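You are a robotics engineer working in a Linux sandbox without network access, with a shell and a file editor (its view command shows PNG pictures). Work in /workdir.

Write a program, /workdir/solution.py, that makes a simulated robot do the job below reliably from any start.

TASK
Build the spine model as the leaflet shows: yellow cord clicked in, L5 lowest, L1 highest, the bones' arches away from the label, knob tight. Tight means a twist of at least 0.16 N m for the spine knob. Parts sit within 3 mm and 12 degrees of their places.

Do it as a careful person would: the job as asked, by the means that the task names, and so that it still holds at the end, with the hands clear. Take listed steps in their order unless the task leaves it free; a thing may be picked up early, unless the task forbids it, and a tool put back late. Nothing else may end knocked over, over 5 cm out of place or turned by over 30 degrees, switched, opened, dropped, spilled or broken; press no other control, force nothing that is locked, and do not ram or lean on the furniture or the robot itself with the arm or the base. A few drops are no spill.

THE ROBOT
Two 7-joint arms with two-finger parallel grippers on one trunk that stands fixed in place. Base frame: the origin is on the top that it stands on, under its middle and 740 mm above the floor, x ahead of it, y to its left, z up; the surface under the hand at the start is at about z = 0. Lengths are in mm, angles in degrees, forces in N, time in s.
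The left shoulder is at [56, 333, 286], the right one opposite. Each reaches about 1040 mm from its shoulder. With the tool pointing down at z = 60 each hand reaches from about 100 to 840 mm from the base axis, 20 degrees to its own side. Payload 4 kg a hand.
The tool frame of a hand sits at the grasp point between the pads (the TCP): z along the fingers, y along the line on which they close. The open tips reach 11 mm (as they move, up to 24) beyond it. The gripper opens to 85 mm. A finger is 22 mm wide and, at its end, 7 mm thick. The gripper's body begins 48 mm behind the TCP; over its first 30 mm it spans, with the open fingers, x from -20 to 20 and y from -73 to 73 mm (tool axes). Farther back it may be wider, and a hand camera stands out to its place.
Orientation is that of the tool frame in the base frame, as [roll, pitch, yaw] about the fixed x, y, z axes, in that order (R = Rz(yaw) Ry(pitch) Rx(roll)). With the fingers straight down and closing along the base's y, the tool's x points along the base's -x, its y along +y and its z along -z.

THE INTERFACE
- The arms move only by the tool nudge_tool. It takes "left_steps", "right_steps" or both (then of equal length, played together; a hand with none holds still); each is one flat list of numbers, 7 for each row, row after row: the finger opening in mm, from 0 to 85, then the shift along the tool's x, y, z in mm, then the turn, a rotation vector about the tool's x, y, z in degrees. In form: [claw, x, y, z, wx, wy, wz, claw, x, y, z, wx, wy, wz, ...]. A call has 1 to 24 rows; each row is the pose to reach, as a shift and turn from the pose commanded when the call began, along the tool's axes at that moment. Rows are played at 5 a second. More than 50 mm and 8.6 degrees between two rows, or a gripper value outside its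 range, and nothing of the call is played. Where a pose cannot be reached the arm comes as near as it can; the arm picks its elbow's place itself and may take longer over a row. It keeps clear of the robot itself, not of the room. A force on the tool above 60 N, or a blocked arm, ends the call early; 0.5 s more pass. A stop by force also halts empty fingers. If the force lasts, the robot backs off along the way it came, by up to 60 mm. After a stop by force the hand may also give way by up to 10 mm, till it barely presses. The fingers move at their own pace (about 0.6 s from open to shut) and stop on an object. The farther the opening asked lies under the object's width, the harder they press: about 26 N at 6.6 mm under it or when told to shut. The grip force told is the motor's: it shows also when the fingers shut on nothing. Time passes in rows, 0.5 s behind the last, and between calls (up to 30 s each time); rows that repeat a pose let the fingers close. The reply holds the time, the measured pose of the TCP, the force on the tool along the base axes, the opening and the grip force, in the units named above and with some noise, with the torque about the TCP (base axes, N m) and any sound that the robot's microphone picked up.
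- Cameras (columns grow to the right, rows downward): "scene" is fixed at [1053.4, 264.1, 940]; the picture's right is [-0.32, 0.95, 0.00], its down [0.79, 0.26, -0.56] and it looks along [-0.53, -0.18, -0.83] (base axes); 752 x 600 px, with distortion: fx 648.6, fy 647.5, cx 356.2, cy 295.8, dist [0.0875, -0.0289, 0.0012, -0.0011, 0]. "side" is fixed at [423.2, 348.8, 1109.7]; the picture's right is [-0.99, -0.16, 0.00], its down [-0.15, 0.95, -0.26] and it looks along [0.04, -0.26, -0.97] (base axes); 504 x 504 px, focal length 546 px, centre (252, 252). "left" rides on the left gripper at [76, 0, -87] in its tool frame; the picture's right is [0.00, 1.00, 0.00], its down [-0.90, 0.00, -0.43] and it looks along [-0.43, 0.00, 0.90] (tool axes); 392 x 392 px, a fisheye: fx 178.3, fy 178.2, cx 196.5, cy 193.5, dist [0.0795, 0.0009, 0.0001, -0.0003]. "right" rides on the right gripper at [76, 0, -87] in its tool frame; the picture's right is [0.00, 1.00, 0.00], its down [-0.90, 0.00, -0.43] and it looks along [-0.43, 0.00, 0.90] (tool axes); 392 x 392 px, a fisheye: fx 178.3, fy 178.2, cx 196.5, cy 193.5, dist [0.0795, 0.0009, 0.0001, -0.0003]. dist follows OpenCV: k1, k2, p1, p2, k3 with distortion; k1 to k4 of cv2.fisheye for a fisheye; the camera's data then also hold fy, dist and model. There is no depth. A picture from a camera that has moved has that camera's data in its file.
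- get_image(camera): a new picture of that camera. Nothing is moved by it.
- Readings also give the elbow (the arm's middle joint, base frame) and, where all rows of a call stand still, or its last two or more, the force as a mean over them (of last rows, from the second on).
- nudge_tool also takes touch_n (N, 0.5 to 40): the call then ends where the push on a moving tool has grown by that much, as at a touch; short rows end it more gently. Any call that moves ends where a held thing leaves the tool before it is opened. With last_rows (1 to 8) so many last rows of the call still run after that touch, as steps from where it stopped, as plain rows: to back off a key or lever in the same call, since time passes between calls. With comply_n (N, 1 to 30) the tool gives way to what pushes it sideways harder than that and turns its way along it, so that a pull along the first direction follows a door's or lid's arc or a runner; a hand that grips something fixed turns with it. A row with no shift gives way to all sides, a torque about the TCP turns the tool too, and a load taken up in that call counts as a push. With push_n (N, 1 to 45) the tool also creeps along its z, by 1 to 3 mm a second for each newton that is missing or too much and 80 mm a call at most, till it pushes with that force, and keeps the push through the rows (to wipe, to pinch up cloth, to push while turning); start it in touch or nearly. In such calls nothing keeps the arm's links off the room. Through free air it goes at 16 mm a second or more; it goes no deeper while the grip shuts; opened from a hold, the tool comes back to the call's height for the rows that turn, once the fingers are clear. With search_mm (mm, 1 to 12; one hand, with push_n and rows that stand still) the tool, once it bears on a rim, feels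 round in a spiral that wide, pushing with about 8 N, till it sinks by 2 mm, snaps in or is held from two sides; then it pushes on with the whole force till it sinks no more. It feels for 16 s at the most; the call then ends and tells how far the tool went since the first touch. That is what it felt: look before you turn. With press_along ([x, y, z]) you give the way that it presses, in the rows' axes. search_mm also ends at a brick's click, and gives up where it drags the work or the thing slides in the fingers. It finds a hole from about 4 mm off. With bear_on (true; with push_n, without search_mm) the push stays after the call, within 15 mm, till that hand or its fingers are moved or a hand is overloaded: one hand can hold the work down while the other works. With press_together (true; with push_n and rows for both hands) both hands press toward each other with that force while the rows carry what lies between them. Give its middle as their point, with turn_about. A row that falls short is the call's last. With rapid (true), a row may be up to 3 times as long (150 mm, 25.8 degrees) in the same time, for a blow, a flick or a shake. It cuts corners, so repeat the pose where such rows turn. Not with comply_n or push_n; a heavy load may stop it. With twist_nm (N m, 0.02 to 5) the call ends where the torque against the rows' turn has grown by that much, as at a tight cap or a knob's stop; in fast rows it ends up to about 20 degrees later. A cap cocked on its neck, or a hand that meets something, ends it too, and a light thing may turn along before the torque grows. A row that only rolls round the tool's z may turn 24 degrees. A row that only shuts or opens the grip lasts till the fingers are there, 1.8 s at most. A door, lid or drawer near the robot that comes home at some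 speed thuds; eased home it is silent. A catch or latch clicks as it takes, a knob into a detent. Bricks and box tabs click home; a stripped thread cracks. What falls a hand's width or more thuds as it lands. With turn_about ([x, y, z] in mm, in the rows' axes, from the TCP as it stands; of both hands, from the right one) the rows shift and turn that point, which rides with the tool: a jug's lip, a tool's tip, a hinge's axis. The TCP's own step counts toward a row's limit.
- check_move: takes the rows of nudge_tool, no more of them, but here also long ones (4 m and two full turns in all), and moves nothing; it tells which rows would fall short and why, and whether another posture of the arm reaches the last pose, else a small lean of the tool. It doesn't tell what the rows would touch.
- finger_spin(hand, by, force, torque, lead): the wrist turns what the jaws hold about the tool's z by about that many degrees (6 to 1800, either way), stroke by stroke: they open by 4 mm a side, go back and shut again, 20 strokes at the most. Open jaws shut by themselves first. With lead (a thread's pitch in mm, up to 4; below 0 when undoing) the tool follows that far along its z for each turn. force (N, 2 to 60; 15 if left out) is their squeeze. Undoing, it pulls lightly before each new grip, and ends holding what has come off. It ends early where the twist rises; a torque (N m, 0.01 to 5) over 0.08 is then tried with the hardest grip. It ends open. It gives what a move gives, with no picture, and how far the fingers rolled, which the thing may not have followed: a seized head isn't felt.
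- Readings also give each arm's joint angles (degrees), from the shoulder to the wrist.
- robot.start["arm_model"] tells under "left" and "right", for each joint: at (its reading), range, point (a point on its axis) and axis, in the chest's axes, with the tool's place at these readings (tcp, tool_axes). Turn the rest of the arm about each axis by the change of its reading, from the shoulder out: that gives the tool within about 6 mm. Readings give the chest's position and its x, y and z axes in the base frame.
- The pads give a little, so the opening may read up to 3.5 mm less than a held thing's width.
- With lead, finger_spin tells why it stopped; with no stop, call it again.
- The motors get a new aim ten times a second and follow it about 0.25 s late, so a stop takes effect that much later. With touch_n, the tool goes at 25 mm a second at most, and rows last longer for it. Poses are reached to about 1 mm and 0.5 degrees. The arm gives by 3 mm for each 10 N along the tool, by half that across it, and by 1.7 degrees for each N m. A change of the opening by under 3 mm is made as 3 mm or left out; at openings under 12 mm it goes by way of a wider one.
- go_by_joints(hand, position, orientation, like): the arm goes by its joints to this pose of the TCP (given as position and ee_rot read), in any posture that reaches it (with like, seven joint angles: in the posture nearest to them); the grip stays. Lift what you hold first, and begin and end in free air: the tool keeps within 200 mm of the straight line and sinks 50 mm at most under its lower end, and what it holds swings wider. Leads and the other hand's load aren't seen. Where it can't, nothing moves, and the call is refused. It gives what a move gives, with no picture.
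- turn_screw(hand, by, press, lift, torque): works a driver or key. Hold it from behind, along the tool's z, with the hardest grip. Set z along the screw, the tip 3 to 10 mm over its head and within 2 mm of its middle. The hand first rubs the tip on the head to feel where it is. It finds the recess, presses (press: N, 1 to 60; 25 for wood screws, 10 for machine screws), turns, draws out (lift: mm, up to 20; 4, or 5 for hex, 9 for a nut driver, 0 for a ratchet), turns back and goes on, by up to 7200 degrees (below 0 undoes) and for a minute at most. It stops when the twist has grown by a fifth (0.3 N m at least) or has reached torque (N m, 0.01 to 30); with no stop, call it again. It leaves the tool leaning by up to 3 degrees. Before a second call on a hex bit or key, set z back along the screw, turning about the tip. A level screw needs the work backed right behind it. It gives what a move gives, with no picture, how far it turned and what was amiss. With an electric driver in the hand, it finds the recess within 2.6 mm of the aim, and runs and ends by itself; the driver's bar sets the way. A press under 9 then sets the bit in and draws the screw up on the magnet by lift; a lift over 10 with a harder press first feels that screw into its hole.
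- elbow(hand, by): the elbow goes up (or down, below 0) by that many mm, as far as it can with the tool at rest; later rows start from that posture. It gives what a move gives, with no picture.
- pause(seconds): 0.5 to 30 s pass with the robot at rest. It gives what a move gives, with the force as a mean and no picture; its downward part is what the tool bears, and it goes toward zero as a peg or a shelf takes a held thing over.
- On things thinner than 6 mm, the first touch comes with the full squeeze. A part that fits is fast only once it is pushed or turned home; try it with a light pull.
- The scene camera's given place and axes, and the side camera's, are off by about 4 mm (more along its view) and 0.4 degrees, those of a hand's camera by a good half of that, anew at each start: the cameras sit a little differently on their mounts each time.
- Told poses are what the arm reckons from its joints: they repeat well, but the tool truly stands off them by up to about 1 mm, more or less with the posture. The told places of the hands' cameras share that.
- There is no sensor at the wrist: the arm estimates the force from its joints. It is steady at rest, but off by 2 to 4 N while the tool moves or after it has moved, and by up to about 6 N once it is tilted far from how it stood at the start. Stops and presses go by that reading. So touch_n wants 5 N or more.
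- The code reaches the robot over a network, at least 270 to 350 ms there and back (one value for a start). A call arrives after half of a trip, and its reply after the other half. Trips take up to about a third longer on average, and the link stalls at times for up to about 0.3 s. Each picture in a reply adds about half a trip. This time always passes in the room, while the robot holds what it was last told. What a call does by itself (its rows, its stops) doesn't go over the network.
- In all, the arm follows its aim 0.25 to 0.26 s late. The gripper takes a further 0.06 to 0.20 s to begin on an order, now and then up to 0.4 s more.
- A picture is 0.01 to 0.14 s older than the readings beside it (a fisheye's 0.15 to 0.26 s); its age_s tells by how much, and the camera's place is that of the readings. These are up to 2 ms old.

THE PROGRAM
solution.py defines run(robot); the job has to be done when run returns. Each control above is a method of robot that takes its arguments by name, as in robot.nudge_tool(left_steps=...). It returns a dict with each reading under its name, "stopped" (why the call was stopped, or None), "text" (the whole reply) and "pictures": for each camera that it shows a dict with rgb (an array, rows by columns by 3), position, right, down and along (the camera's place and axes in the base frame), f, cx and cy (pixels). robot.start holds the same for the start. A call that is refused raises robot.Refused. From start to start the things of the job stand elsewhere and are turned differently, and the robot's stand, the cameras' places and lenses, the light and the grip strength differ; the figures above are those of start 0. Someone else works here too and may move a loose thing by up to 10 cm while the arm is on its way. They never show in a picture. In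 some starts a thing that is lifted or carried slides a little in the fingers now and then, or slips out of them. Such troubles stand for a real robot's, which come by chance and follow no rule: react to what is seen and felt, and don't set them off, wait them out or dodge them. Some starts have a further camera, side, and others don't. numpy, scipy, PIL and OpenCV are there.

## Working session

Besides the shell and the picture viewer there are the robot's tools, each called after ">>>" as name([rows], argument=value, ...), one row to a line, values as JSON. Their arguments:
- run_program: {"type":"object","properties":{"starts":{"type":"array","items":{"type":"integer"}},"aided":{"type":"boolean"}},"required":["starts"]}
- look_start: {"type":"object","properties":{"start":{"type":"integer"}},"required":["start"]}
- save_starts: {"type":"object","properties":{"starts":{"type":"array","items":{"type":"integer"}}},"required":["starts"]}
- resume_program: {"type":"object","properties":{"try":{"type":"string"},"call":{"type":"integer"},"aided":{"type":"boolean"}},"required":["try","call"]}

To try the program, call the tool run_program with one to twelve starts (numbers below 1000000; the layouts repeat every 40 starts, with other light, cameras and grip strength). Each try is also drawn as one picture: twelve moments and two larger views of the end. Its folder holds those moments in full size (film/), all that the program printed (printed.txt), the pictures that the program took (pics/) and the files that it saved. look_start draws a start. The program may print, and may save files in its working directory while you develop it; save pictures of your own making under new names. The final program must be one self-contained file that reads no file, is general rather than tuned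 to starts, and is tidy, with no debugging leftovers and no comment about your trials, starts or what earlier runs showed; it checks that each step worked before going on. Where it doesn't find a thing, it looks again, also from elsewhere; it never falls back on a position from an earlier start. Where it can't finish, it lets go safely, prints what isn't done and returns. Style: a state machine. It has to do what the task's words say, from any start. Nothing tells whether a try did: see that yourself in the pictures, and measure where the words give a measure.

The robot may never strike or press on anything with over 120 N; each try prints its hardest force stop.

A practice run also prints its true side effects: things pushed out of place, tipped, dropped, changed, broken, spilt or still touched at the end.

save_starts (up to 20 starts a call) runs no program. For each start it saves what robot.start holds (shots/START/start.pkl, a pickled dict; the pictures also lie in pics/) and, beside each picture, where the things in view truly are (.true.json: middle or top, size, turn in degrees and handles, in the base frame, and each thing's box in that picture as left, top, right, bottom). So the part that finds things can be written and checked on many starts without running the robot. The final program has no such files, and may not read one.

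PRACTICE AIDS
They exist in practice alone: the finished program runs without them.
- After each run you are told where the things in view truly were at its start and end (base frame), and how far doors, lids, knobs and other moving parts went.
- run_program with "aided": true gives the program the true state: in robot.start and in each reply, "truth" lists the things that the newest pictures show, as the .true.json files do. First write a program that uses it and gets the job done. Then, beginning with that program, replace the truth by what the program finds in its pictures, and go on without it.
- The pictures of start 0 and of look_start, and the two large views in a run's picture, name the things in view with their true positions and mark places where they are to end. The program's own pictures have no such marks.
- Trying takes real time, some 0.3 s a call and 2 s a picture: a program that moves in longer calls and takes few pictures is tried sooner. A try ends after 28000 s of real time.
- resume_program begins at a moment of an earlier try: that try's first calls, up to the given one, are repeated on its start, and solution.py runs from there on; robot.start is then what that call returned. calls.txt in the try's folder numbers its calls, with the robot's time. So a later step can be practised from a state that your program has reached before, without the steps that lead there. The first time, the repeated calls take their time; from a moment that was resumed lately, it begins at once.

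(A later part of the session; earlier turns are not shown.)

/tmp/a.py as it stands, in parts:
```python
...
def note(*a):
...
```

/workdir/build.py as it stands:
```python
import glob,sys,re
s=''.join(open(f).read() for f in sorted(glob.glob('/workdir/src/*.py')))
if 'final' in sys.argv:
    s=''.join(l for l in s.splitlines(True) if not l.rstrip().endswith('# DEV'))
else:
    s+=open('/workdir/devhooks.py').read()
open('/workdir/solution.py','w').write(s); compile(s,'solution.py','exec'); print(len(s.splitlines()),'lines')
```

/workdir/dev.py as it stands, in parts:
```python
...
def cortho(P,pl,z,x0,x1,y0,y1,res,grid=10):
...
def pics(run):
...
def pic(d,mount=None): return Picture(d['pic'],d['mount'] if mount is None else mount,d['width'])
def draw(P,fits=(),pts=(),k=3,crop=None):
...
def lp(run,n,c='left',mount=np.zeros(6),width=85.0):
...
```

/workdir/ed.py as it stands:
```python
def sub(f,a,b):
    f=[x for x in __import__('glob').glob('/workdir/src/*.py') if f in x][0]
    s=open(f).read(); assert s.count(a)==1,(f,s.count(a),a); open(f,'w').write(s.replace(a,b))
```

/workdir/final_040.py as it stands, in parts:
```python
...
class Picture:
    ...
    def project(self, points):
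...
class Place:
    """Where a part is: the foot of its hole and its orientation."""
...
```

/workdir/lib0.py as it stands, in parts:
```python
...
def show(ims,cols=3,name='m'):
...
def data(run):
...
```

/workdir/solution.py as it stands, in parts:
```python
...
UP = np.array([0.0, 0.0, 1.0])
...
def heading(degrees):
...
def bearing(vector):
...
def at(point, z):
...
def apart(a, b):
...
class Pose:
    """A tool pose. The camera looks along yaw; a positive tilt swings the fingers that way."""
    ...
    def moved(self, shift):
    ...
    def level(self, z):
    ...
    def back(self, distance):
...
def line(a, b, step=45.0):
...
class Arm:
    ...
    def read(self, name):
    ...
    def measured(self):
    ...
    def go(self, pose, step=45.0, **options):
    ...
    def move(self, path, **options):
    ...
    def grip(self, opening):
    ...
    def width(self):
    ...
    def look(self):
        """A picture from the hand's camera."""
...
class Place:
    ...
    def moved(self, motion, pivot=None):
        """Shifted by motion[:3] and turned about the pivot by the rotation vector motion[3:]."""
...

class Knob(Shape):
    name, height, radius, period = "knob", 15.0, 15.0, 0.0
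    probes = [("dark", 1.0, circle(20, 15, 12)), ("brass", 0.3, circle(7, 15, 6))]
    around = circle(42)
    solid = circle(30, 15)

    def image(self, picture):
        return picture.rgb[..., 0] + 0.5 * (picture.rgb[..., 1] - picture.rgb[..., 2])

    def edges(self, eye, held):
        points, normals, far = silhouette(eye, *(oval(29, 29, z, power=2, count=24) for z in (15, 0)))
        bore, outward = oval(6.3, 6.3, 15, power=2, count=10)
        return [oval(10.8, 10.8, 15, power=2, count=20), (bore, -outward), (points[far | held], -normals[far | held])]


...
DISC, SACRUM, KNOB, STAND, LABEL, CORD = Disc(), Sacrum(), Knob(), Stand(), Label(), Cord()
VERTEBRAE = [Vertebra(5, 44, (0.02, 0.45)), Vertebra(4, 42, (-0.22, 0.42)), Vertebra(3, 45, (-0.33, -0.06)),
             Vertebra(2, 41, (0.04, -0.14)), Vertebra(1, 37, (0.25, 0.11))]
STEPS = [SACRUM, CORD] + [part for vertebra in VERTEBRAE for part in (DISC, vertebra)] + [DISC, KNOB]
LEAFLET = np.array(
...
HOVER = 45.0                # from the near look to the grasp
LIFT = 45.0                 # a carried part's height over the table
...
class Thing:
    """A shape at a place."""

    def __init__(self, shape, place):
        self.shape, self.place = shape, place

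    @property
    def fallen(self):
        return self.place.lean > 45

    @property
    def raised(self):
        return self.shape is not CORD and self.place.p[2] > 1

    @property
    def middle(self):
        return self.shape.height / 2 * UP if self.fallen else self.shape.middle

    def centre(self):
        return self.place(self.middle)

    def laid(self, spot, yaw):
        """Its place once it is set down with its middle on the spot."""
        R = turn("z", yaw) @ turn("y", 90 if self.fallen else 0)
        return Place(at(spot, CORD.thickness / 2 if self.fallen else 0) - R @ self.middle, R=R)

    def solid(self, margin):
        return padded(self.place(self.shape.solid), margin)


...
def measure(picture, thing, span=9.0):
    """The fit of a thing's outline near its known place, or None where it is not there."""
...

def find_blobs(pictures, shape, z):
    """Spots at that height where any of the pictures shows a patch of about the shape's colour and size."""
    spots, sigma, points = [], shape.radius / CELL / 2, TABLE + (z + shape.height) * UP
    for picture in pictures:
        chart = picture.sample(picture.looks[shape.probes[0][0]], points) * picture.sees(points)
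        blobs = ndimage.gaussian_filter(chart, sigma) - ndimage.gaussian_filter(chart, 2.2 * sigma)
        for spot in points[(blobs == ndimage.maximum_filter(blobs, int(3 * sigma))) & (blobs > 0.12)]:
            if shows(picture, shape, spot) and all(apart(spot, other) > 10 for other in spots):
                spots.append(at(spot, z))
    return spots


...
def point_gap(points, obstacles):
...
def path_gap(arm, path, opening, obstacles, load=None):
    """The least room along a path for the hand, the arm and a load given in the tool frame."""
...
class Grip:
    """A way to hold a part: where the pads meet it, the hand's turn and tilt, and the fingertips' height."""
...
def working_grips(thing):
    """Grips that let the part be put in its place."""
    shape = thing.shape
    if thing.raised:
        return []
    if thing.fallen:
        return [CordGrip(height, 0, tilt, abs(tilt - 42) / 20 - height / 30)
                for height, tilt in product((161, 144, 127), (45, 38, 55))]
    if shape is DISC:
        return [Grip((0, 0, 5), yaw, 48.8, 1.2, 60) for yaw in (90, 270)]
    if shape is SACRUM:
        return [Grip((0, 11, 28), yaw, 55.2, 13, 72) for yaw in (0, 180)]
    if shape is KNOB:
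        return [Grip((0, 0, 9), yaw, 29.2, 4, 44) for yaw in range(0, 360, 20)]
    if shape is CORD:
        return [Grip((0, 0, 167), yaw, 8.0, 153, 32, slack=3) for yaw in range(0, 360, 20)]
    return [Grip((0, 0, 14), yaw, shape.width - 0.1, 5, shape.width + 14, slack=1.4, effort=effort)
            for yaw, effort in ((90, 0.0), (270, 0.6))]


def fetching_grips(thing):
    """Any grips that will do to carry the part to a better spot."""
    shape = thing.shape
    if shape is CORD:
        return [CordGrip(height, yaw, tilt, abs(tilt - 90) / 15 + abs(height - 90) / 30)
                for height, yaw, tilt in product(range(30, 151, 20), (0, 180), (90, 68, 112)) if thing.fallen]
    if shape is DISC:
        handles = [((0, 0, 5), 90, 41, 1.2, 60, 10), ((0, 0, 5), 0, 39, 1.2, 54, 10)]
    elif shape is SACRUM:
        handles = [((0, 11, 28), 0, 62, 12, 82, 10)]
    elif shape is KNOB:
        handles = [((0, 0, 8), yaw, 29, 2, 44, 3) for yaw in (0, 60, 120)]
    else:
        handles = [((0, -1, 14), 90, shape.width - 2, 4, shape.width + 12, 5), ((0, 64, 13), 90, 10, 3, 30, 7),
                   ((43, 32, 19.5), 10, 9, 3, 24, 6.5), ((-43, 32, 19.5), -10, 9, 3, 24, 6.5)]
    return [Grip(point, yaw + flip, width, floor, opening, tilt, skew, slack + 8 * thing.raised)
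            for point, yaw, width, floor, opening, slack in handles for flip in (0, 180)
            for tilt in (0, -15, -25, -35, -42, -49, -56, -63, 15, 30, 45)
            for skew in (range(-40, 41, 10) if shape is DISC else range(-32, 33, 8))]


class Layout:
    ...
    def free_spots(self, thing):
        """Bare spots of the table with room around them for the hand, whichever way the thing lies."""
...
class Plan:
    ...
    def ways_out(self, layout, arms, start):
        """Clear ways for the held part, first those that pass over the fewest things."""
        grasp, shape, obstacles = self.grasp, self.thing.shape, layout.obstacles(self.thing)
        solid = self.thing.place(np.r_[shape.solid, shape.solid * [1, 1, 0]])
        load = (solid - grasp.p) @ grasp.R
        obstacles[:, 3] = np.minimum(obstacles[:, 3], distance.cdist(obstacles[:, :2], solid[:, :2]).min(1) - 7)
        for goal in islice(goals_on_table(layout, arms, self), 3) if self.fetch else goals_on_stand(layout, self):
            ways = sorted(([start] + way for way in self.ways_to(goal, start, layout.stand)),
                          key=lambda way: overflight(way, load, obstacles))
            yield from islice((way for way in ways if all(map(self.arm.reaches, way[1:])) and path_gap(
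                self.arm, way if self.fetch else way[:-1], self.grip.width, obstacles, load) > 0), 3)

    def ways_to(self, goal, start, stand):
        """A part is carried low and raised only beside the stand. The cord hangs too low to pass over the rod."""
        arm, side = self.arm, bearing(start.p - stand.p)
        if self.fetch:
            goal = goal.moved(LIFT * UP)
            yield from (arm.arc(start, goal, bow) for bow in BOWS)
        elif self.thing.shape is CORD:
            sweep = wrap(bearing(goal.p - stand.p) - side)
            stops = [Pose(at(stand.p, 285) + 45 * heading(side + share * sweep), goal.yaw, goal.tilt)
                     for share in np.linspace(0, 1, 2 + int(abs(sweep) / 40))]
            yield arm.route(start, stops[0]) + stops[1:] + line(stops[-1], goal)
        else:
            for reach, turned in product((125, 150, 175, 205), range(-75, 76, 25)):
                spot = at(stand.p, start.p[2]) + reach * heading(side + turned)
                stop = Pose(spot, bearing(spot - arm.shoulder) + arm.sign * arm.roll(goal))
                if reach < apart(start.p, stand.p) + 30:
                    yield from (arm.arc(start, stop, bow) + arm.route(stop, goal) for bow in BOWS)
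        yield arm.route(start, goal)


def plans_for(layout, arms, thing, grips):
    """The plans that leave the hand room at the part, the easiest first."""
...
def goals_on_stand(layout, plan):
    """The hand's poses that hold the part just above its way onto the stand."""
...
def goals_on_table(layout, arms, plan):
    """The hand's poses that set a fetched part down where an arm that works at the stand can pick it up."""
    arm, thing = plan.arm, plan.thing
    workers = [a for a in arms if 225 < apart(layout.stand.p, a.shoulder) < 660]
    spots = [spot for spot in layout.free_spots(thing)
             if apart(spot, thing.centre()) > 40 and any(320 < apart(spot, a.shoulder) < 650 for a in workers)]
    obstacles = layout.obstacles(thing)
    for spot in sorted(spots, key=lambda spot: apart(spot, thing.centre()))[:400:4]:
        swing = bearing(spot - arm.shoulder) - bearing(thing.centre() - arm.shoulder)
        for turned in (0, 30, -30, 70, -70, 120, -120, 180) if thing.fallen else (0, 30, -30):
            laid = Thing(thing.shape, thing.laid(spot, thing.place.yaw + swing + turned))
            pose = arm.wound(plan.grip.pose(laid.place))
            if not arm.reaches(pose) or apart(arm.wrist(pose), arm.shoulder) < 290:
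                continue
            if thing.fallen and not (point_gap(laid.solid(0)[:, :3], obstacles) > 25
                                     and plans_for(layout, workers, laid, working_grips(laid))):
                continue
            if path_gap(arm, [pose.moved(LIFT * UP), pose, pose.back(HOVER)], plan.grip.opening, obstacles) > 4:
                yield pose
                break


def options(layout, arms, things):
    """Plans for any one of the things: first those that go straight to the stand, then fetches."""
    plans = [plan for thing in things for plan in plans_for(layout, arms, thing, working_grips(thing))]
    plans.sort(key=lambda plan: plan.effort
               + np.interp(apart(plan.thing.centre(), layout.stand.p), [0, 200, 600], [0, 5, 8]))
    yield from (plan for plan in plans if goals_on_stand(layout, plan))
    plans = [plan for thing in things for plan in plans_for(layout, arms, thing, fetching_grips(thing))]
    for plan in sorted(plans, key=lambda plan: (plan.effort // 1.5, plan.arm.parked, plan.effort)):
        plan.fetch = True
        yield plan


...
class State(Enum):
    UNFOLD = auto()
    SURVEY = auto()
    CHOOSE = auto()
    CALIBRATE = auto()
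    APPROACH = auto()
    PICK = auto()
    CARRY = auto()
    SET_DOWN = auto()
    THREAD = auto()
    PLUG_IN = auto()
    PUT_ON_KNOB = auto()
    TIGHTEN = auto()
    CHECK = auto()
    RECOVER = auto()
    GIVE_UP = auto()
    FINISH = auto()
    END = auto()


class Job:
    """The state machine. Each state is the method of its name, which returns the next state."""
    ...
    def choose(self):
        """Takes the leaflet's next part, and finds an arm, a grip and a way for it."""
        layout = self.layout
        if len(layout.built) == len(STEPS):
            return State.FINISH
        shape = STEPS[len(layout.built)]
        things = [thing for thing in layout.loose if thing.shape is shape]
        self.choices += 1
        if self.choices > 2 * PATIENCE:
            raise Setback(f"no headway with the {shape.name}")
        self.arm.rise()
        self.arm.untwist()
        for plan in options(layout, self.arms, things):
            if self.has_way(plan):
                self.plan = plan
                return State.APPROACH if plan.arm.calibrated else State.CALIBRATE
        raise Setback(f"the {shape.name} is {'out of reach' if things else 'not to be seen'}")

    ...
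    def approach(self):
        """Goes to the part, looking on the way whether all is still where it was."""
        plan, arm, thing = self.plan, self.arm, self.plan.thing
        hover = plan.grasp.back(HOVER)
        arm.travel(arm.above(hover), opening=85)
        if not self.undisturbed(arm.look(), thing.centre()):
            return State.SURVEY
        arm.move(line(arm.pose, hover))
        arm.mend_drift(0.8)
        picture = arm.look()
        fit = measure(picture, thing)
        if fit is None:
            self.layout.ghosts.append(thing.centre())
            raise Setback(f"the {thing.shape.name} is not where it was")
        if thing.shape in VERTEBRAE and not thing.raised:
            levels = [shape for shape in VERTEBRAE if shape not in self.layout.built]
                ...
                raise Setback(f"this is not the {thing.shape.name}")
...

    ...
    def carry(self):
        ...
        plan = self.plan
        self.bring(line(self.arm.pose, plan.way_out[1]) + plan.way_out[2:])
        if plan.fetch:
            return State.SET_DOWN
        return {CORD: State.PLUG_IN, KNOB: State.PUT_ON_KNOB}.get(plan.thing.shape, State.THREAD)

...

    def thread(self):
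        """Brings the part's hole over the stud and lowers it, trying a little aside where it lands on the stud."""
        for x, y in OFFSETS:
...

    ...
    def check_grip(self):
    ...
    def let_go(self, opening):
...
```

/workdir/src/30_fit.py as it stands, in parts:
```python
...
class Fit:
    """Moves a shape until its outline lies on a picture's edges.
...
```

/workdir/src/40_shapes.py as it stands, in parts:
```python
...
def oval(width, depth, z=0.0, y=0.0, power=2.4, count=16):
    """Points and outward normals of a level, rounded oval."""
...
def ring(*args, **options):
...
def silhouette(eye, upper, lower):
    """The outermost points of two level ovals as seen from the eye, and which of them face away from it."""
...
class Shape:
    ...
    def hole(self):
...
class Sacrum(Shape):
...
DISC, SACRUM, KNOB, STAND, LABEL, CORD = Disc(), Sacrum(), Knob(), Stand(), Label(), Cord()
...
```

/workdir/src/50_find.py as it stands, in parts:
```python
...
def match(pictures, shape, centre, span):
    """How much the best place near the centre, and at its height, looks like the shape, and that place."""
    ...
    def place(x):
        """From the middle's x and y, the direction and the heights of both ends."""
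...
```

```bash
cd /workdir; sed -n 30,52p runs/040_start39999/calls.txt; cat > /tmp/b.py <<'E'
from dev import *
run='040_start39999'
for n in (54,57,67,71,74,77,79):
    P=lp(run,n); print(n,P.position,P.data['along'],P.data.get('time'))
E
python - < /tmp/b.py; cat devhooks.py; ls runs/040_start39999/film
```

```text
30 76.1 s nudge_tool
31 78.6 s nudge_tool
32 79.0 s get_image
33 79.7 s check_move
34 83.8 s nudge_tool
35 84.3 s get_image
36 85.0 s check_move
37 89.1 s nudge_tool
38 89.6 s get_image
39 94.0 s check_move
40 94.8 s check_move
41 99.3 s nudge_tool
42 99.7 s get_image
43 102.3 s nudge_tool
44 102.7 s get_image
45 106.3 s nudge_tool
46 108.4 s nudge_tool
47 110.3 s nudge_tool
48 114.7 s nudge_tool
49 116.6 s nudge_tool
50 117.0 s check_move
51 118.5 s nudge_tool
52 119.0 s get_image
54 [320.3  -4.1 393.5] [-0.1297  0.408  -0.9038] None
57 [320.7  -3.9 166.1] [-0.1301  0.4083 -0.9036] None
67 [160.  127.7 392.4] [ 0.4299  0.0104 -0.9028] None
71 [389.3   2.3 393.1] [-0.2262  0.3692 -0.9014] None
74 [383.1 263.5 392.9] [-0.209  -0.3766 -0.9024] None
77 [365.4 169.8 417.8] [-0.428  -0.001  -0.9038] None
79 [ 315.1 -119.9  418.3] [-4.284e-01 -9.000e-04 -9.036e-01] None


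import pickle as _pk, traceback as _tb, time as _tm
_LOG, _PICS, _J = [], [], {}


def _f(v):
    if isinstance(v, (float, np.floating)): return f"{v:.2f}" if abs(v) < 10 else f"{v:.1f}"
    if isinstance(v, np.ndarray): return "[" + " ".join(_f(float(x)) for x in v.ravel()) + "]"
    if isinstance(v, (list, tuple)): return "(" + " ".join(_f(x) for x in v) + ")"
    return str(v)


def note(*a):
    j = _J.get('j')
    t = max(float(x.reply.get('time', 0)) for x in j.arms) if j else 0
    _LOG.append(f"{t:.0f} p{len(_PICS) - 1} " + " ".join(_f(x) for x in a))
    if not j: print(_LOG[-1])
    else: open('log.txt', 'a').write(_LOG[-1] + "\n")


_look = Arm.look
def _look2(self):
    P = _look(self); j = _J['j']
    d = dict(P.data); d['rgb'] = cv2.imencode('.png', np.ascontiguousarray(d['rgb']))[1]
    pl = lambda q: None if q is None else (q.p.copy(), q.R.copy())
    _PICS.append(dict(pic=d, arm=self.name, mount=self.mount.copy(), width=self.width(), pose=self.measured(), state=_J.get('s'),
                      built=len(j.layout.built), stand=pl(j.layout.stand), hold=pl(j.hold), shape=j.plan and j.plan.thing.shape.name,
                      place=j.plan and pl(j.plan.thing.place), loose=[(t.shape.name, pl(t.place)) for t in j.layout.loose]))
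    return P
Arm.look = _look2

_follow = Arm.follow
def _follow2(self, *a, **k):
    ok = _follow(self, *a, **k)
    extra = [x for x in self.reply['text'].split('chest axes')[-1].split('\n')[1:] if x and 'changed by as much' not in x]
    if extra: note('  reply', _J.get('s'), self.measured()[0], self.width(), [x[:150] for x in extra])
    return ok
Arm.follow = _follow2

def _wrap_state(name):
    f = getattr(Job, name)
    def g(self):
        _J['s'] = name
        try: return f(self)
        except Exception as e:
            note("SETBACK", name, e, "" if isinstance(e, (Setback, self.robot.Refused)) else "BUG " + _tb.format_exc()); raise
    setattr(Job, name, g)
for _s in State:
    if _s is not State.END: _wrap_state(_s.name.lower())


def run(robot):
    j = _J['j'] = Job(robot); t0 = _tm.time()
    try:
        j.run()
    except Exception:
        print(_tb.format_exc()[-900:]); note(_tb.format_exc())
    note('real', _tm.time() - t0)
    _pk.dump(_PICS, open('pics.pkl', 'wb'))
00_0s.png
01_31s.png
02_67s.png
03_89s.png
04_115s.png
05_167s.png
06_228s.png
07_282s.png
08_394s.png
09_476s.png
10_591s.png
11_724s.png
```

```bash
cd /workdir
cat > /tmp/b.py <<'E'
from dev import *
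run='040_start39999'
ims=[]
pl=Place([306,5,0],-167)
for n in (93,123):
    P=lp(run,n); ims.append(cortho(P,pl,36,-65,65,-50,50,0.22))
for n in (67,71,74,77,79,81,91):
    P=lp(run,n); uv=P.project(np.array([306,5,18.]))
    print(n,P.position,uv)
    x,y=uv.astype(int); 
    c=P.data['rgb'][max(y-34,0):y+34,max(x-44,0):x+44]
    if c.shape[:2]==(68,88): ims.append(cv2.resize(c,(591,455),interpolation=cv2.INTER_CUBIC))
show(ims[:6],2)
E
python - < /tmp/b.py
```

```text
67 [160.  127.7 392.4] [141.69760459 179.32443371]
71 [389.3   2.3 393.1] [229.80295028 135.3125137 ]
74 [383.1 263.5 392.9] [218.81638699 223.49547697]
77 [365.4 169.8 417.8] [267.76786385 142.95262954]
79 [ 315.1 -119.9  418.3] [139.90291901 119.31645677]
81 [575.6  40.5 418.6] [209.40186176 219.78511308]
91 [231.7 -15.2 392.6] [196.79956112 149.89612358]
```

View /workdir/v/m.png

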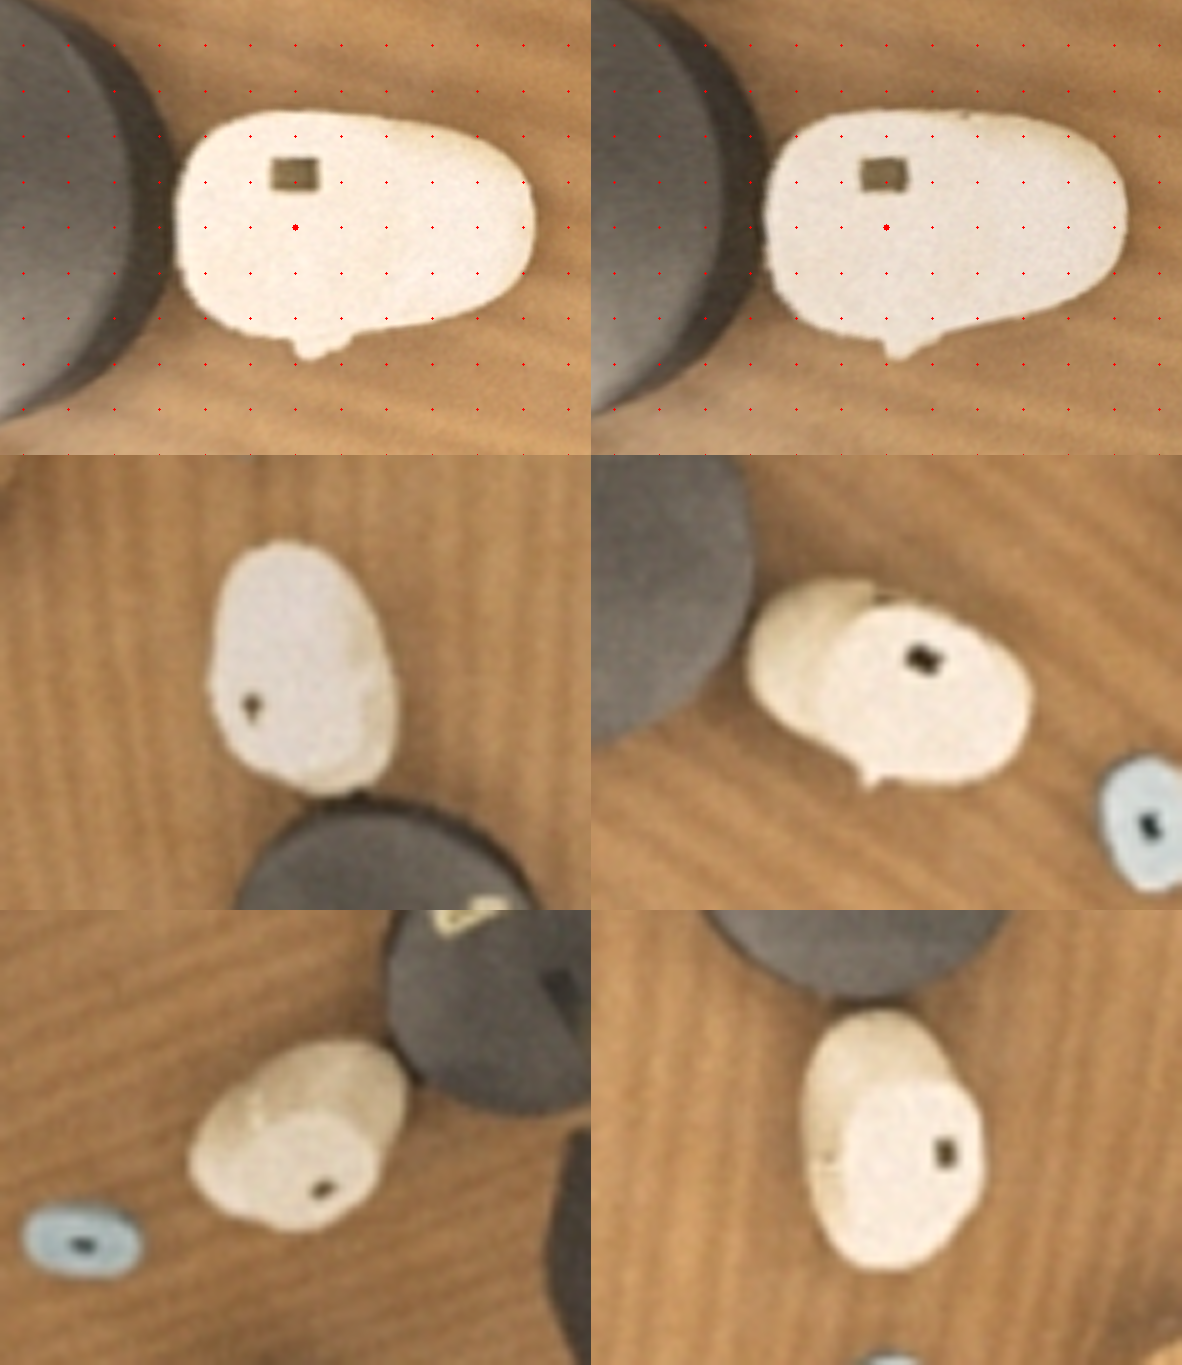

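```bash
cd /workdir; cat > /tmp/under.py <<'E'
from dev import *
class SacrumUnderside(Shape):
    name, height, radius, middle, around = "sacrum", 36.0, 45.0, Sacrum.middle, Sacrum.around
    probes = [("pale", 1.0, np.r_[ring(76, 44, 8, 11, count=20), ring(40, 38, 36, 11, count=10)]),
              ("pale", 0.2, np.array([[0.0, -8.0, 36.0], [0.0, 28.0, 36.0]])),
              ("dull", 0.2, np.array([[0.0, 0.0, 36.0]]))]
    solid = np.r_[ring(89, 56, 6, 11, count=32), ring(52, 52, 36, 11, count=16)]

    def edges(self, eye, held):
        points, normals, _ = silhouette(eye, oval(52, 49, 36, 11.2, 2.5, 48), oval(89, 55.4, 5.5, 11.2, 2.5, 48))
        return [(points, normals), self.hole()]
SU=SacrumUnderside()
E
cat > /tmp/b.py <<'E'
import sys; sys.path.insert(0,'/tmp')
from under import *
run='040_start39999'
ims=[]
for n in (93,123):
    P=lp(run,n)
    for sh in (SACRUM,SU):
        sc,pl=match([P],sh,np.array([306,5,0.]),9); f=Fit(P,sh,pl)
        print(n,type(sh).__name__,round(sc,2),round(f.share,2),f.place(sh.middle),f.place.yaw)
        ims.append(draw(P,[f],k=4,crop=(130,120,270,260)))
show(ims,2)
out=[]
for r in sorted(glob.glob('runs/03[689]*/pics.pkl')):
    L=pics(r.split('/')[1])
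    for d in L:
        if d['state']=='approach' and d['shape'] is SACRUM and d['pose'][0][2]<130:
            P=pic(d); c=d['place'](SACRUM.middle); row=[]
            for sh in (SACRUM,SU):
                sc,pl=match([P],sh,c,9); row+=[sc,Fit(P,sh,pl).share]
            out.append(row)
out=np.array(out); print(len(out)); print(np.percentile(out,[0,10,50,90,100],axis=0).round(2))
E
python - < /tmp/b.py
```

```text
93 Sacrum 0.58 0.25 [293.95537051  -1.11413688   0.        ] -155.95112141203555
93 SacrumUnderside 0.78 0.83 [306.36739086   4.34787435   0.        ] 12.760795540730708
123 Sacrum 0.58 0.25 [294.68813637  -1.57858078   0.        ] -153.85225556819807
123 SacrumUnderside 0.8 0.76 [306.72035824   4.48808189   0.        ] 12.504924575090792
41
[[0.9  0.24 0.9  0.24]
 [1.   0.76 0.96 0.29]
 [1.   0.88 0.98 0.38]
 [1.   0.91 1.   0.46]
 [1.   0.99 1.   0.49]]
```

View /workdir/v/m.png

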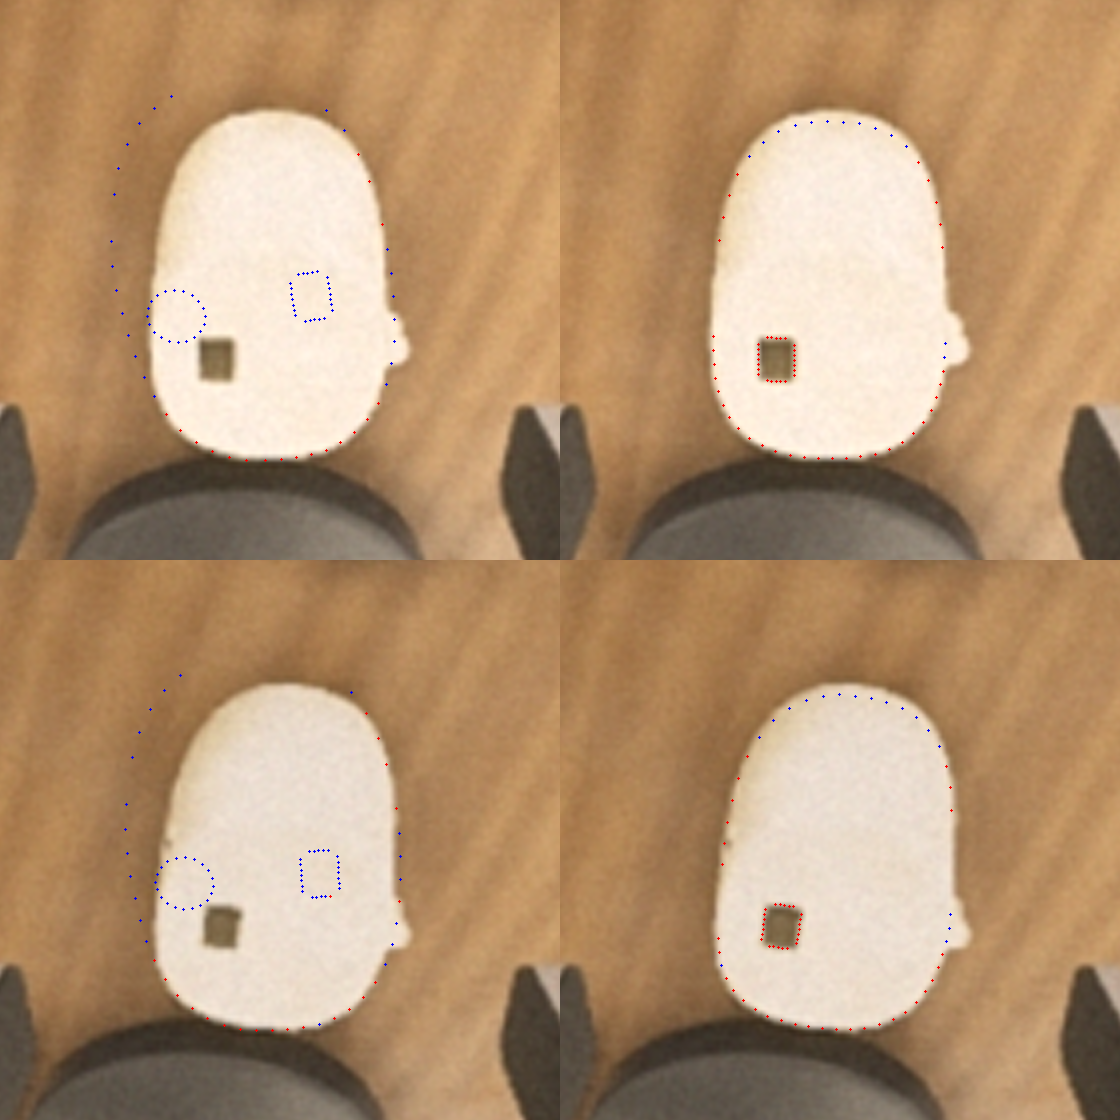

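```bash
cd /workdir; python - <<'E'
from ed import sub
sub('shapes','''class Knob(Shape):
''','''class OverturnedSacrum(Sacrum):
    probes = [("pale", 1.0, np.r_[ring(76, 44, 8, 11, count=20), ring(40, 38, 36, 11, count=10)]),
              ("pale", 0.2, np.array([[0.0, -8.0, 36.0], [0.0, 28.0, 36.0]])),
              ("dull", 0.2, np.array([[0.0, 0.0, 36.0]]))]
    solid = np.r_[ring(91, 56, 6, 11, count=32), ring(52, 52, 36, 11, count=16)]

    def edges(self, eye, held):
        return [silhouette(eye, oval(52, 49, 36, 11.2, 2.5, 48), oval(91, 55.4, 5, 11.2, 2.5, 48))[:2], self.hole()]


class Knob(Shape):
''')
sub('shapes','''STEPS = [SACRUM, CORD]''','''import copy  # DEV
OVERTURNED = {SACRUM: OverturnedSacrum(), **{v: copy.copy(v) for v in VERTEBRAE}}
STEPS = [SACRUM, CORD]''')
sub('shapes','''    @property
    def raised(self):''','''    @property
    def overturned(self):
        return self.shape in OVERTURNED.values()

    @property
    def raised(self):''')
sub('plan','''    if shape is DISC:
        return [Grip((0, 0, 5), yaw, 48.8''','''    if shape is OVERTURNED[SACRUM]:
        return [Grip((x, 11, 10), yaw, 54, 3, 72, -55, slack=5) for x, yaw in ((15, 0), (-15, 180))]
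    if thing.overturned:
        return [Grip((0, 0, 14), 270, shape.width, 4, shape.width + 14, -55)]
    if shape is DISC:
        return [Grip((0, 0, 5), yaw, 48.8''')
sub('plan','''    elif shape is SACRUM:
        handles = [((0, 11, 28), 0, 62, 12, 82, 10)]
''','''    elif isinstance(shape, Sacrum):
        handles = [((0, 11, 10), 0, 62, 2, 82, 10) if thing.overturned else ((0, 11, 28), 0, 62, 12, 82, 10)]
''')
sub('plan','''        for goal in islice(goals_on_table(layout, arms, self), 3) if self.fetch else goals_on_stand(layout, self):
''','''        if self.fetch or self.thing.overturned:
            goals = islice(goals_on_table(layout, arms, self) if self.fetch else goals_on_end(layout, self), 3)
        else:
            goals = goals_on_stand(layout, self)
        for goal in goals:
''')
sub('plan','''        if self.fetch:
            goal = goal.moved(LIFT * UP)''','''        if self.fetch or self.thing.overturned:
            goal = goal.moved(LIFT * UP)''')
sub('plan','''    obstacles = layout.obstacles(thing)
    for spot in sorted(spots, key=lambda spot: apart(spot, thing.centre()))[:400:4]:
        swing = bearing(spot - arm.shoulder) - bearing(thing.centre() - arm.shoulder)
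        for turned in (0, 30, -30, 70, -70, 120, -120, 180) if thing.fallen else (0, 30, -30):
''','''    obstacles, upset = layout.obstacles(thing), thing.fallen or thing.overturned
    for spot in sorted(spots, key=lambda spot: apart(spot, thing.centre()))[:400:4]:
        swing = bearing(spot - arm.shoulder) - bearing(thing.centre() - arm.shoulder)
        for turned in (0, 30, -30, 70, -70, 120, -120, 180) if upset else (0, 30, -30):
''')
sub('plan','''            if thing.fallen and not (point_gap(laid.solid(0)[:, :3], obstacles) > 25
                                     and plans_for(layout, workers, laid, working_grips(laid))):
''','''            if upset and not (point_gap(laid.solid(0)[:, :3], obstacles) > 25
                              and plans_for(layout, workers, laid, working_grips(laid))):
''')
sub('plan','''def options(layout, arms, things):
''','''def drawn_back(pose):
    """Where the hand ends once it has tipped a part that stood on end."""
    return pose.moved(-70 * heading(pose.yaw) - 24 * UP)


def goals_on_end(layout, plan):
    """The hand's poses that stand an overturned part on its far end, with room for tipping it onto its base."""
    arm, thing, obstacles = plan.arm, plan.thing, layout.obstacles(plan.thing)
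    for spot in sorted(layout.free_spots(thing), key=lambda spot: apart(spot, thing.centre()))[::4]:
        for roll in sorted((25, 60, 95, 265, 300, 325), key=lambda roll: abs(roll - arm.roll(plan.grasp))):
            yaw = bearing(spot - arm.shoulder) + arm.sign * roll
            pose = Pose(at(spot, 66) + 35 * heading(yaw), yaw, 45)
            way = [pose.moved(LIFT * UP), pose, drawn_back(pose), drawn_back(pose).back(HOVER)]
            if all(map(arm.reaches, way)) and path_gap(arm, way, plan.grip.opening, obstacles) > 4:
                yield pose
                break


def options(layout, arms, things):
''')
sub('plan','''if goals_on_stand(layout, plan))''','''if plan.thing.overturned or goals_on_stand(layout, plan))''')
sub('job','''    SET_DOWN = auto()
''','''    SET_DOWN = auto()
    TURN_OVER = auto()
''')
sub('job','''if thing.shape is shape]''','''if thing.shape in (shape, OVERTURNED.get(shape))]''')
sub('job','''        if plan.fetch:
            return State.SET_DOWN
''','''        if plan.fetch or plan.thing.overturned:
            return State.SET_DOWN if plan.fetch else State.TURN_OVER
''')
sub('job','''    def thread(self):
''','''    def turn_over(self):
        """Stands the overturned part on its far end and draws the hand back, so that it swivels onto its base."""
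        arm = self.arm
        arm.go(arm.pose.level(58), step=5, touch_n=8)
        note('on end', arm.measured()[0], arm.read('force'), arm.width(), arm.look() and '')  # DEV
        self.check_grip()
        arm.go(drawn_back(arm.pose), step=5, touch_n=30)
        note('drawn', arm.measured()[0], arm.read('force'), arm.width(), arm.reply['stopped'], arm.look() and '')  # DEV
        self.let_go(self.plan.grip.opening)
        self.layout.trouble = at(arm.pose.p, 0)
        arm.move(line(arm.pose, arm.pose.back(HOVER)))
        note('let go', arm.look() and '')  # DEV
        return State.SURVEY

    def thread(self):
''')
sub('job','''        fit = measure(picture, thing)
        if fit is None:
            self.layout.ghosts''','''        if self.layout.trouble is not None and thing.shape in OVERTURNED and not thing.raised:
            place = find_overturned(picture, thing)
            if place is not None:
                print(f"The {thing.shape.name} lies upside down.")
                thing.shape, thing.place = OVERTURNED[thing.shape], place
                return State.CHOOSE
        fit = measure(picture, thing)
        if fit is None:
            self.layout.ghosts''')
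sub('find','''def find_blobs(''','''def find_overturned(picture, thing):
    """A bone's place where a near picture shows it lying upside down, or else None."""
    upright, overturned = measure(picture, thing), measure(picture, Thing(OVERTURNED[thing.shape], thing.place))
    if overturned and overturned.share > max(0.6, upright.share + 0.1 if upright else 0):
        return overturned.place
    return None


def find_blobs(''')
E
cat > devextra.py <<'E'


_unfold = Job.unfold
def _unfold2(self):
    self.layout.trouble = at(self.arms[0].pose.p, 0)
    return _unfold(self)
Job.unfold = _unfold2
_choose = Job.choose
def _choose2(self):
    if self.layout.built: return State.FINISH
    return _choose(self)
Job.choose = _choose2
E
python build.py; cat devextra.py >> solution.py
```

```text
1932 linesTraceback (most recent call last):
  File "<stdin>", line 15, in <module>
  File "/workdir/ed.py", line 3, in sub
    s=open(f).read(); assert s.count(a)==1,(f,s.count(a),a); open(f,'w').write(s.replace(a,b))
                             ^^^^^^^^^^^^^
AssertionError: ('/workdir/src/40_shapes.py', 0, 'STEPS = [SACRUM, CORD]')
```

>>> resume_program(try="040_start39999", call=49)

```text
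start 39999: the program ran to its end; ended at 130 s after 4 calls; force stops 0; side effects: none; picture: runs/041_start39999/film.png
truly, at the start (base frame, mm): spine stand middle [418.0, 26.0, 121.0], turned -177.0 degrees; sacrum middle [298.0, 69.0, 18.0], turned -72.0 degrees; spinal disc middle [204.0, -6.0, 5.0], turned 146.0 degrees; vertebra middle [715.0, 154.0, 15.0], turned -3.0 degrees; spinal disc middle [502.0, 172.0, 5.0], turned 25.0 degrees; vertebra middle [802.0, -98.0, 15.0], turned -58.0 degrees; spinal disc middle [40.0, 190.0, 5.0], turned 148.0 degrees; vertebra middle [612.0, -24.0, 15.0], turned 19.0 degrees; spinal disc middle [399.0, -190.0, 5.0], turned 14.0 degrees; vertebra middle [498.0, -134.0, 15.0], turned 90.0 degrees; spinal disc middle [208.0, -215.0, 5.0], turned 85.0 degrees; vertebra middle [833.0, 53.0, 15.0], turned -99.0 degrees; spinal disc middle [415.0, 211.0, 5.0], turned -12.0 degrees; yellow nerve cord middle [217.0, -125.0, 96.0], turned -77.0 degrees; spine knob middle [302.0, 218.0, 8.0], turned 119.0 degrees; cord block middle [217.0, -125.0, 16.0], turned -167.0 degrees
truly, at the end (base frame, mm): spine stand middle [418.0, 26.0, 121.0], turned -177.0 degrees; sacrum middle [306.0, 5.0, 18.0], turned -167.0 degrees; spinal disc middle [204.0, -6.0, 5.0], turned 146.0 degrees; vertebra middle [715.0, 154.0, 15.0], turned -3.0 degrees; spinal disc middle [502.0, 172.0, 5.0], turned 25.0 degrees; vertebra middle [802.0, -98.0, 15.0], turned -58.0 degrees; spinal disc middle [40.0, 190.0, 5.0], turned 148.0 degrees; vertebra middle [612.0, -24.0, 15.0], turned 19.0 degrees; spinal disc middle [399.0, -190.0, 5.0], turned 14.0 degrees; vertebra middle [498.0, -134.0, 15.0], turned 90.0 degrees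; spinal disc middle [208.0, -215.0, 5.0], turned 85.0 degrees; vertebra middle [833.0, 53.0, 15.0], turned -99.0 degrees; spinal disc middle [415.0, 211.0, 5.0], turned -12.0 degrees; yellow nerve cord middle [217.0, -125.0, 96.0], turned -77.0 degrees; spine knob middle [302.0, 218.0, 8.0], turned 119.0 degrees; muscle stimulator middle [245.0, -790.0, 37.0], turned 0.0 degrees
    ~^^^^^^
  File "solution.py", line 1462, in survey
    pictures = [] if layout.trouble is None else self.look_around(layout.trouble, 75)
                                                 ~~~~~~~~~~~~~~~~^^^^^^^^^^^^^^^^^^^^
  File "solution.py", line 1836, in look_around
    if path_gap(arm, way[len(way) // 2:], 85, self.layout.obstacles()) > 0 and arm.can(way):
                                              ~~~~~~~~~~~~~~~~~~~~~^^
  File "solution.py", line 1228, in obstacles
    parts = [self.model(5 if without and apart(without.centre(), self.stand.p) < 40 else 14)]
             ~~~~~~~~~~^^^^^^^^^^^^^^^^^^^^^^^^^^^^^^^^^^^^^^^^^^^^^^^^^^^^^^^^^^^^^^^^^^^^^
  File "solution.py", line 1216, in model
    parts = [padded(self.stand(STAND.solid), 3), padded(self.stand(column(28, 242)), rod_margin)]
                    ~~~~~~~~~~^^^^^^^^^^^^^
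TypeError: 'NoneType' object is not callable
```

```bash
cd /workdir; cat ed.py; grep -n "^STEPS\|def raised\|class OverturnedSacrum" src/*; python - <<'E'
from ed import sub
sub('measures','''STEPS = [SACRUM, CORD]''','''import copy  # DEV
OVERTURNED = {SACRUM: OverturnedSacrum(), **{v: copy.copy(v) for v in VERTEBRAE}}
STEPS = [SACRUM, CORD]''')
sub('measures','''    @property
    def raised(self):''','''    @property
    def overturned(self):
        return self.shape in OVERTURNED.values()

    @property
    def raised(self):''')
sub('plan','''    if shape is DISC:
        return [Grip((0, 0, 5), yaw, 48.8''','''    if shape is OVERTURNED[SACRUM]:
        return [Grip((x, 11, 10), yaw, 54, 3, 72, -55, slack=5) for x, yaw in ((15, 0), (-15, 180))]
    if thing.overturned:
        return [Grip((0, 0, 14), 270, shape.width, 4, shape.width + 14, -55)]
    if shape is DISC:
        return [Grip((0, 0, 5), yaw, 48.8''')
sub('plan','''    elif shape is SACRUM:
        handles = [((0, 11, 28), 0, 62, 12, 82, 10)]
''','''    elif isinstance(shape, Sacrum):
        handles = [((0, 11, 10), 0, 62, 2, 82, 10) if thing.overturned else ((0, 11, 28), 0, 62, 12, 82, 10)]
''')
sub('plan','''        for goal in islice(goals_on_table(layout, arms, self), 3) if self.fetch else goals_on_stand(layout, self):
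''','''        if self.fetch or self.thing.overturned:
            goals = islice(goals_on_table(layout, arms, self) if self.fetch else goals_on_end(layout, self), 3)
        else:
            goals = goals_on_stand(layout, self)
        for goal in goals:
''')
sub('plan','''        if self.fetch:
            goal = goal.moved(LIFT * UP)''','''        if self.fetch or self.thing.overturned:
            goal = goal.moved(LIFT * UP)''')
sub('plan','''    obstacles = layout.obstacles(thing)
    for spot in sorted(spots, key=lambda spot: apart(spot, thing.centre()))[:400:4]:
        swing = bearing(spot - arm.shoulder) - bearing(thing.centre() - arm.shoulder)
        for turned in (0, 30, -30, 70, -70, 120, -120, 180) if thing.fallen else (0, 30, -30):
''','''    obstacles, upset = layout.obstacles(thing), thing.fallen or thing.overturned
    for spot in sorted(spots, key=lambda spot: apart(spot, thing.centre()))[:400:4]:
        swing = bearing(spot - arm.shoulder) - bearing(thing.centre() - arm.shoulder)
        for turned in (0, 30, -30, 70, -70, 120, -120, 180) if upset else (0, 30, -30):
''')
sub('plan','''            if thing.fallen and not (point_gap(laid.solid(0)[:, :3], obstacles) > 25
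                                     and plans_for(layout, workers, laid, working_grips(laid))):
''','''            if upset and not (point_gap(laid.solid(0)[:, :3], obstacles) > 25
                              and plans_for(layout, workers, laid, working_grips(laid))):
''')
sub('plan','''def options(layout, arms, things):
''','''def drawn_back(pose):
    """Where the hand ends once it has tipped a part that stood on end."""
    return pose.moved(-70 * heading(pose.yaw) - 24 * UP)


def goals_on_end(layout, plan):
    """The hand's poses that stand an overturned part on its far end, with room for tipping it onto its base."""
    arm, thing, obstacles = plan.arm, plan.thing, layout.obstacles(plan.thing)
    for spot in sorted(layout.free_spots(thing), key=lambda spot: apart(spot, thing.centre()))[::4]:
        for roll in sorted((25, 60, 95, 265, 300, 325), key=lambda roll: abs(roll - arm.roll(plan.grasp))):
            yaw = bearing(spot - arm.shoulder) + arm.sign * roll
            pose = Pose(at(spot, 66) + 35 * heading(yaw), yaw, 45)
            way = [pose.moved(LIFT * UP), pose, drawn_back(pose), drawn_back(pose).back(HOVER)]
            if all(map(arm.reaches, way)) and path_gap(arm, way, plan.grip.opening, obstacles) > 4:
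                yield pose
                break


def options(layout, arms, things):
''')
sub('plan','''if goals_on_stand(layout, plan))''','''if plan.thing.overturned or goals_on_stand(layout, plan))''')
sub('job','''    SET_DOWN = auto()
''','''    SET_DOWN = auto()
    TURN_OVER = auto()
''')
sub('job','''if thing.shape is shape]''','''if thing.shape in (shape, OVERTURNED.get(shape))]''')
sub('job','''        if plan.fetch:
            return State.SET_DOWN
''','''        if plan.fetch or plan.thing.overturned:
            return State.SET_DOWN if plan.fetch else State.TURN_OVER
''')
sub('job','''    def thread(self):
''','''    def turn_over(self):
        """Stands the overturned part on its far end and draws the hand back, so that it swivels onto its base."""
        arm = self.arm
        arm.go(arm.pose.level(58), step=5, touch_n=8)
        note('on end', arm.measured()[0], arm.read('force'), arm.width(), arm.look() and '')  # DEV
        self.check_grip()
        arm.go(drawn_back(arm.pose), step=5, touch_n=30)
        note('drawn', arm.measured()[0], arm.read('force'), arm.width(), arm.reply['stopped'], arm.look() and '')  # DEV
        self.let_go(self.plan.grip.opening)
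        self.layout.trouble = at(arm.pose.p, 0)
        arm.move(line(arm.pose, arm.pose.back(HOVER)))
        note('let go', arm.look() and '')  # DEV
        return State.SURVEY

    def thread(self):
''')
sub('job','''        fit = measure(picture, thing)
        if fit is None:
            self.layout.ghosts''','''        if self.layout.trouble is not None and thing.shape in OVERTURNED and not thing.raised:
            place = find_overturned(picture, thing)
            if place is not None:
                print(f"The {thing.shape.name} lies upside down.")
                thing.shape, thing.place = OVERTURNED[thing.shape], place
                return State.CHOOSE
        fit = measure(picture, thing)
        if fit is None:
            self.layout.ghosts''')
sub('find','''def find_blobs(''','''def find_overturned(picture, thing):
    """A bone's place where a near picture shows it lying upside down, or else None."""
    upright, overturned = measure(picture, thing), measure(picture, Thing(OVERTURNED[thing.shape], thing.place))
    if overturned and overturned.share > max(0.6, upright.share + 0.1 if upright else 0):
        return overturned.place
    return None


def find_blobs(''')
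E
cat > devextra.py <<'E'


_choose = Job.choose
def _choose2(self):
    if self.layout.built: return State.FINISH
    if self.layout.trouble is None: self.layout.trouble = np.array([306., 5, 0])
    return _choose(self)
Job.choose = _choose2
E
python build.py && cat devextra.py >> solution.py
```

```text
def sub(f,a,b):
    f=[x for x in __import__('glob').glob('/workdir/src/*.py') if f in x][0]
    s=open(f).read(); assert s.count(a)==1,(f,s.count(a),a); open(f,'w').write(s.replace(a,b))
src/40_shapes.py:129:class OverturnedSacrum(Sacrum):
src/45_measures.py:1:STEPS = [SACRUM, CORD] + [part for vertebra in VERTEBRAE for part in (DISC, vertebra)] + [DISC, KNOB]
src/45_measures.py:30:    def raised(self):
1993 lines
```

>>> resume_program(try="040_start39999", call=49)

```text
start 39999: the program ran to its end; ended at 451 s after 148 calls; force stops 0; side effects: none; picture: runs/042_start39999/film.png
truly, at the start (base frame, mm): spine stand middle [418.0, 26.0, 121.0], turned -177.0 degrees; sacrum middle [298.0, 69.0, 18.0], turned -72.0 degrees; spinal disc middle [204.0, -6.0, 5.0], turned 146.0 degrees; vertebra middle [715.0, 154.0, 15.0], turned -3.0 degrees; spinal disc middle [502.0, 172.0, 5.0], turned 25.0 degrees; vertebra middle [802.0, -98.0, 15.0], turned -58.0 degrees; spinal disc middle [40.0, 190.0, 5.0], turned 148.0 degrees; vertebra middle [612.0, -24.0, 15.0], turned 19.0 degrees; spinal disc middle [399.0, -190.0, 5.0], turned 14.0 degrees; vertebra middle [498.0, -134.0, 15.0], turned 90.0 degrees; spinal disc middle [208.0, -215.0, 5.0], turned 85.0 degrees; vertebra middle [833.0, 53.0, 15.0], turned -99.0 degrees; spinal disc middle [415.0, 211.0, 5.0], turned -12.0 degrees; yellow nerve cord middle [217.0, -125.0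, 96.0], turned -77.0 degrees; spine knob middle [302.0, 218.0, 8.0], turned 119.0 degrees; cord block middle [217.0, -125.0, 16.0], turned -167.0 degrees
truly, at the end (base frame, mm): spine stand middle [418.0, 26.0, 121.0], turned -177.0 degrees; sacrum middle [419.0, 15.0, 38.0], turned 180.0 degrees; spinal disc middle [204.0, -6.0, 5.0], turned 146.0 degrees; vertebra middle [715.0, 154.0, 15.0], turned -3.0 degrees; spinal disc middle [502.0, 172.0, 5.0], turned 25.0 degrees; vertebra middle [802.0, -98.0, 15.0], turned -58.0 degrees; spinal disc middle [40.0, 190.0, 5.0], turned 148.0 degrees; vertebra middle [612.0, -24.0, 15.0], turned 19.0 degrees; spinal disc middle [399.0, -190.0, 5.0], turned 14.0 degrees; vertebra middle [498.0, -134.0, 15.0], turned 90.0 degrees; spinal disc middle [208.0, -215.0, 5.0], turned 85.0 degrees; vertebra middle [833.0, 53.0, 15.0], turned -99.0 degrees; spinal disc middle [415.0, 211.0, 5.0], turned -12.0 degrees; yellow nerve cord middle [217.0, -125.0, 96.0], turned -77.0 degrees; spine knob middle [302.0, 218.0, 8.0], turned 119.0 degrees; muscle stimulator middle [245.0, -790.0, 37.0], turned 0.0 degrees
The sacrum lies upside down.
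Not done: cord, disc, L5, disc, L4, disc, L3, disc, L2, disc, L1, disc, knob.
```

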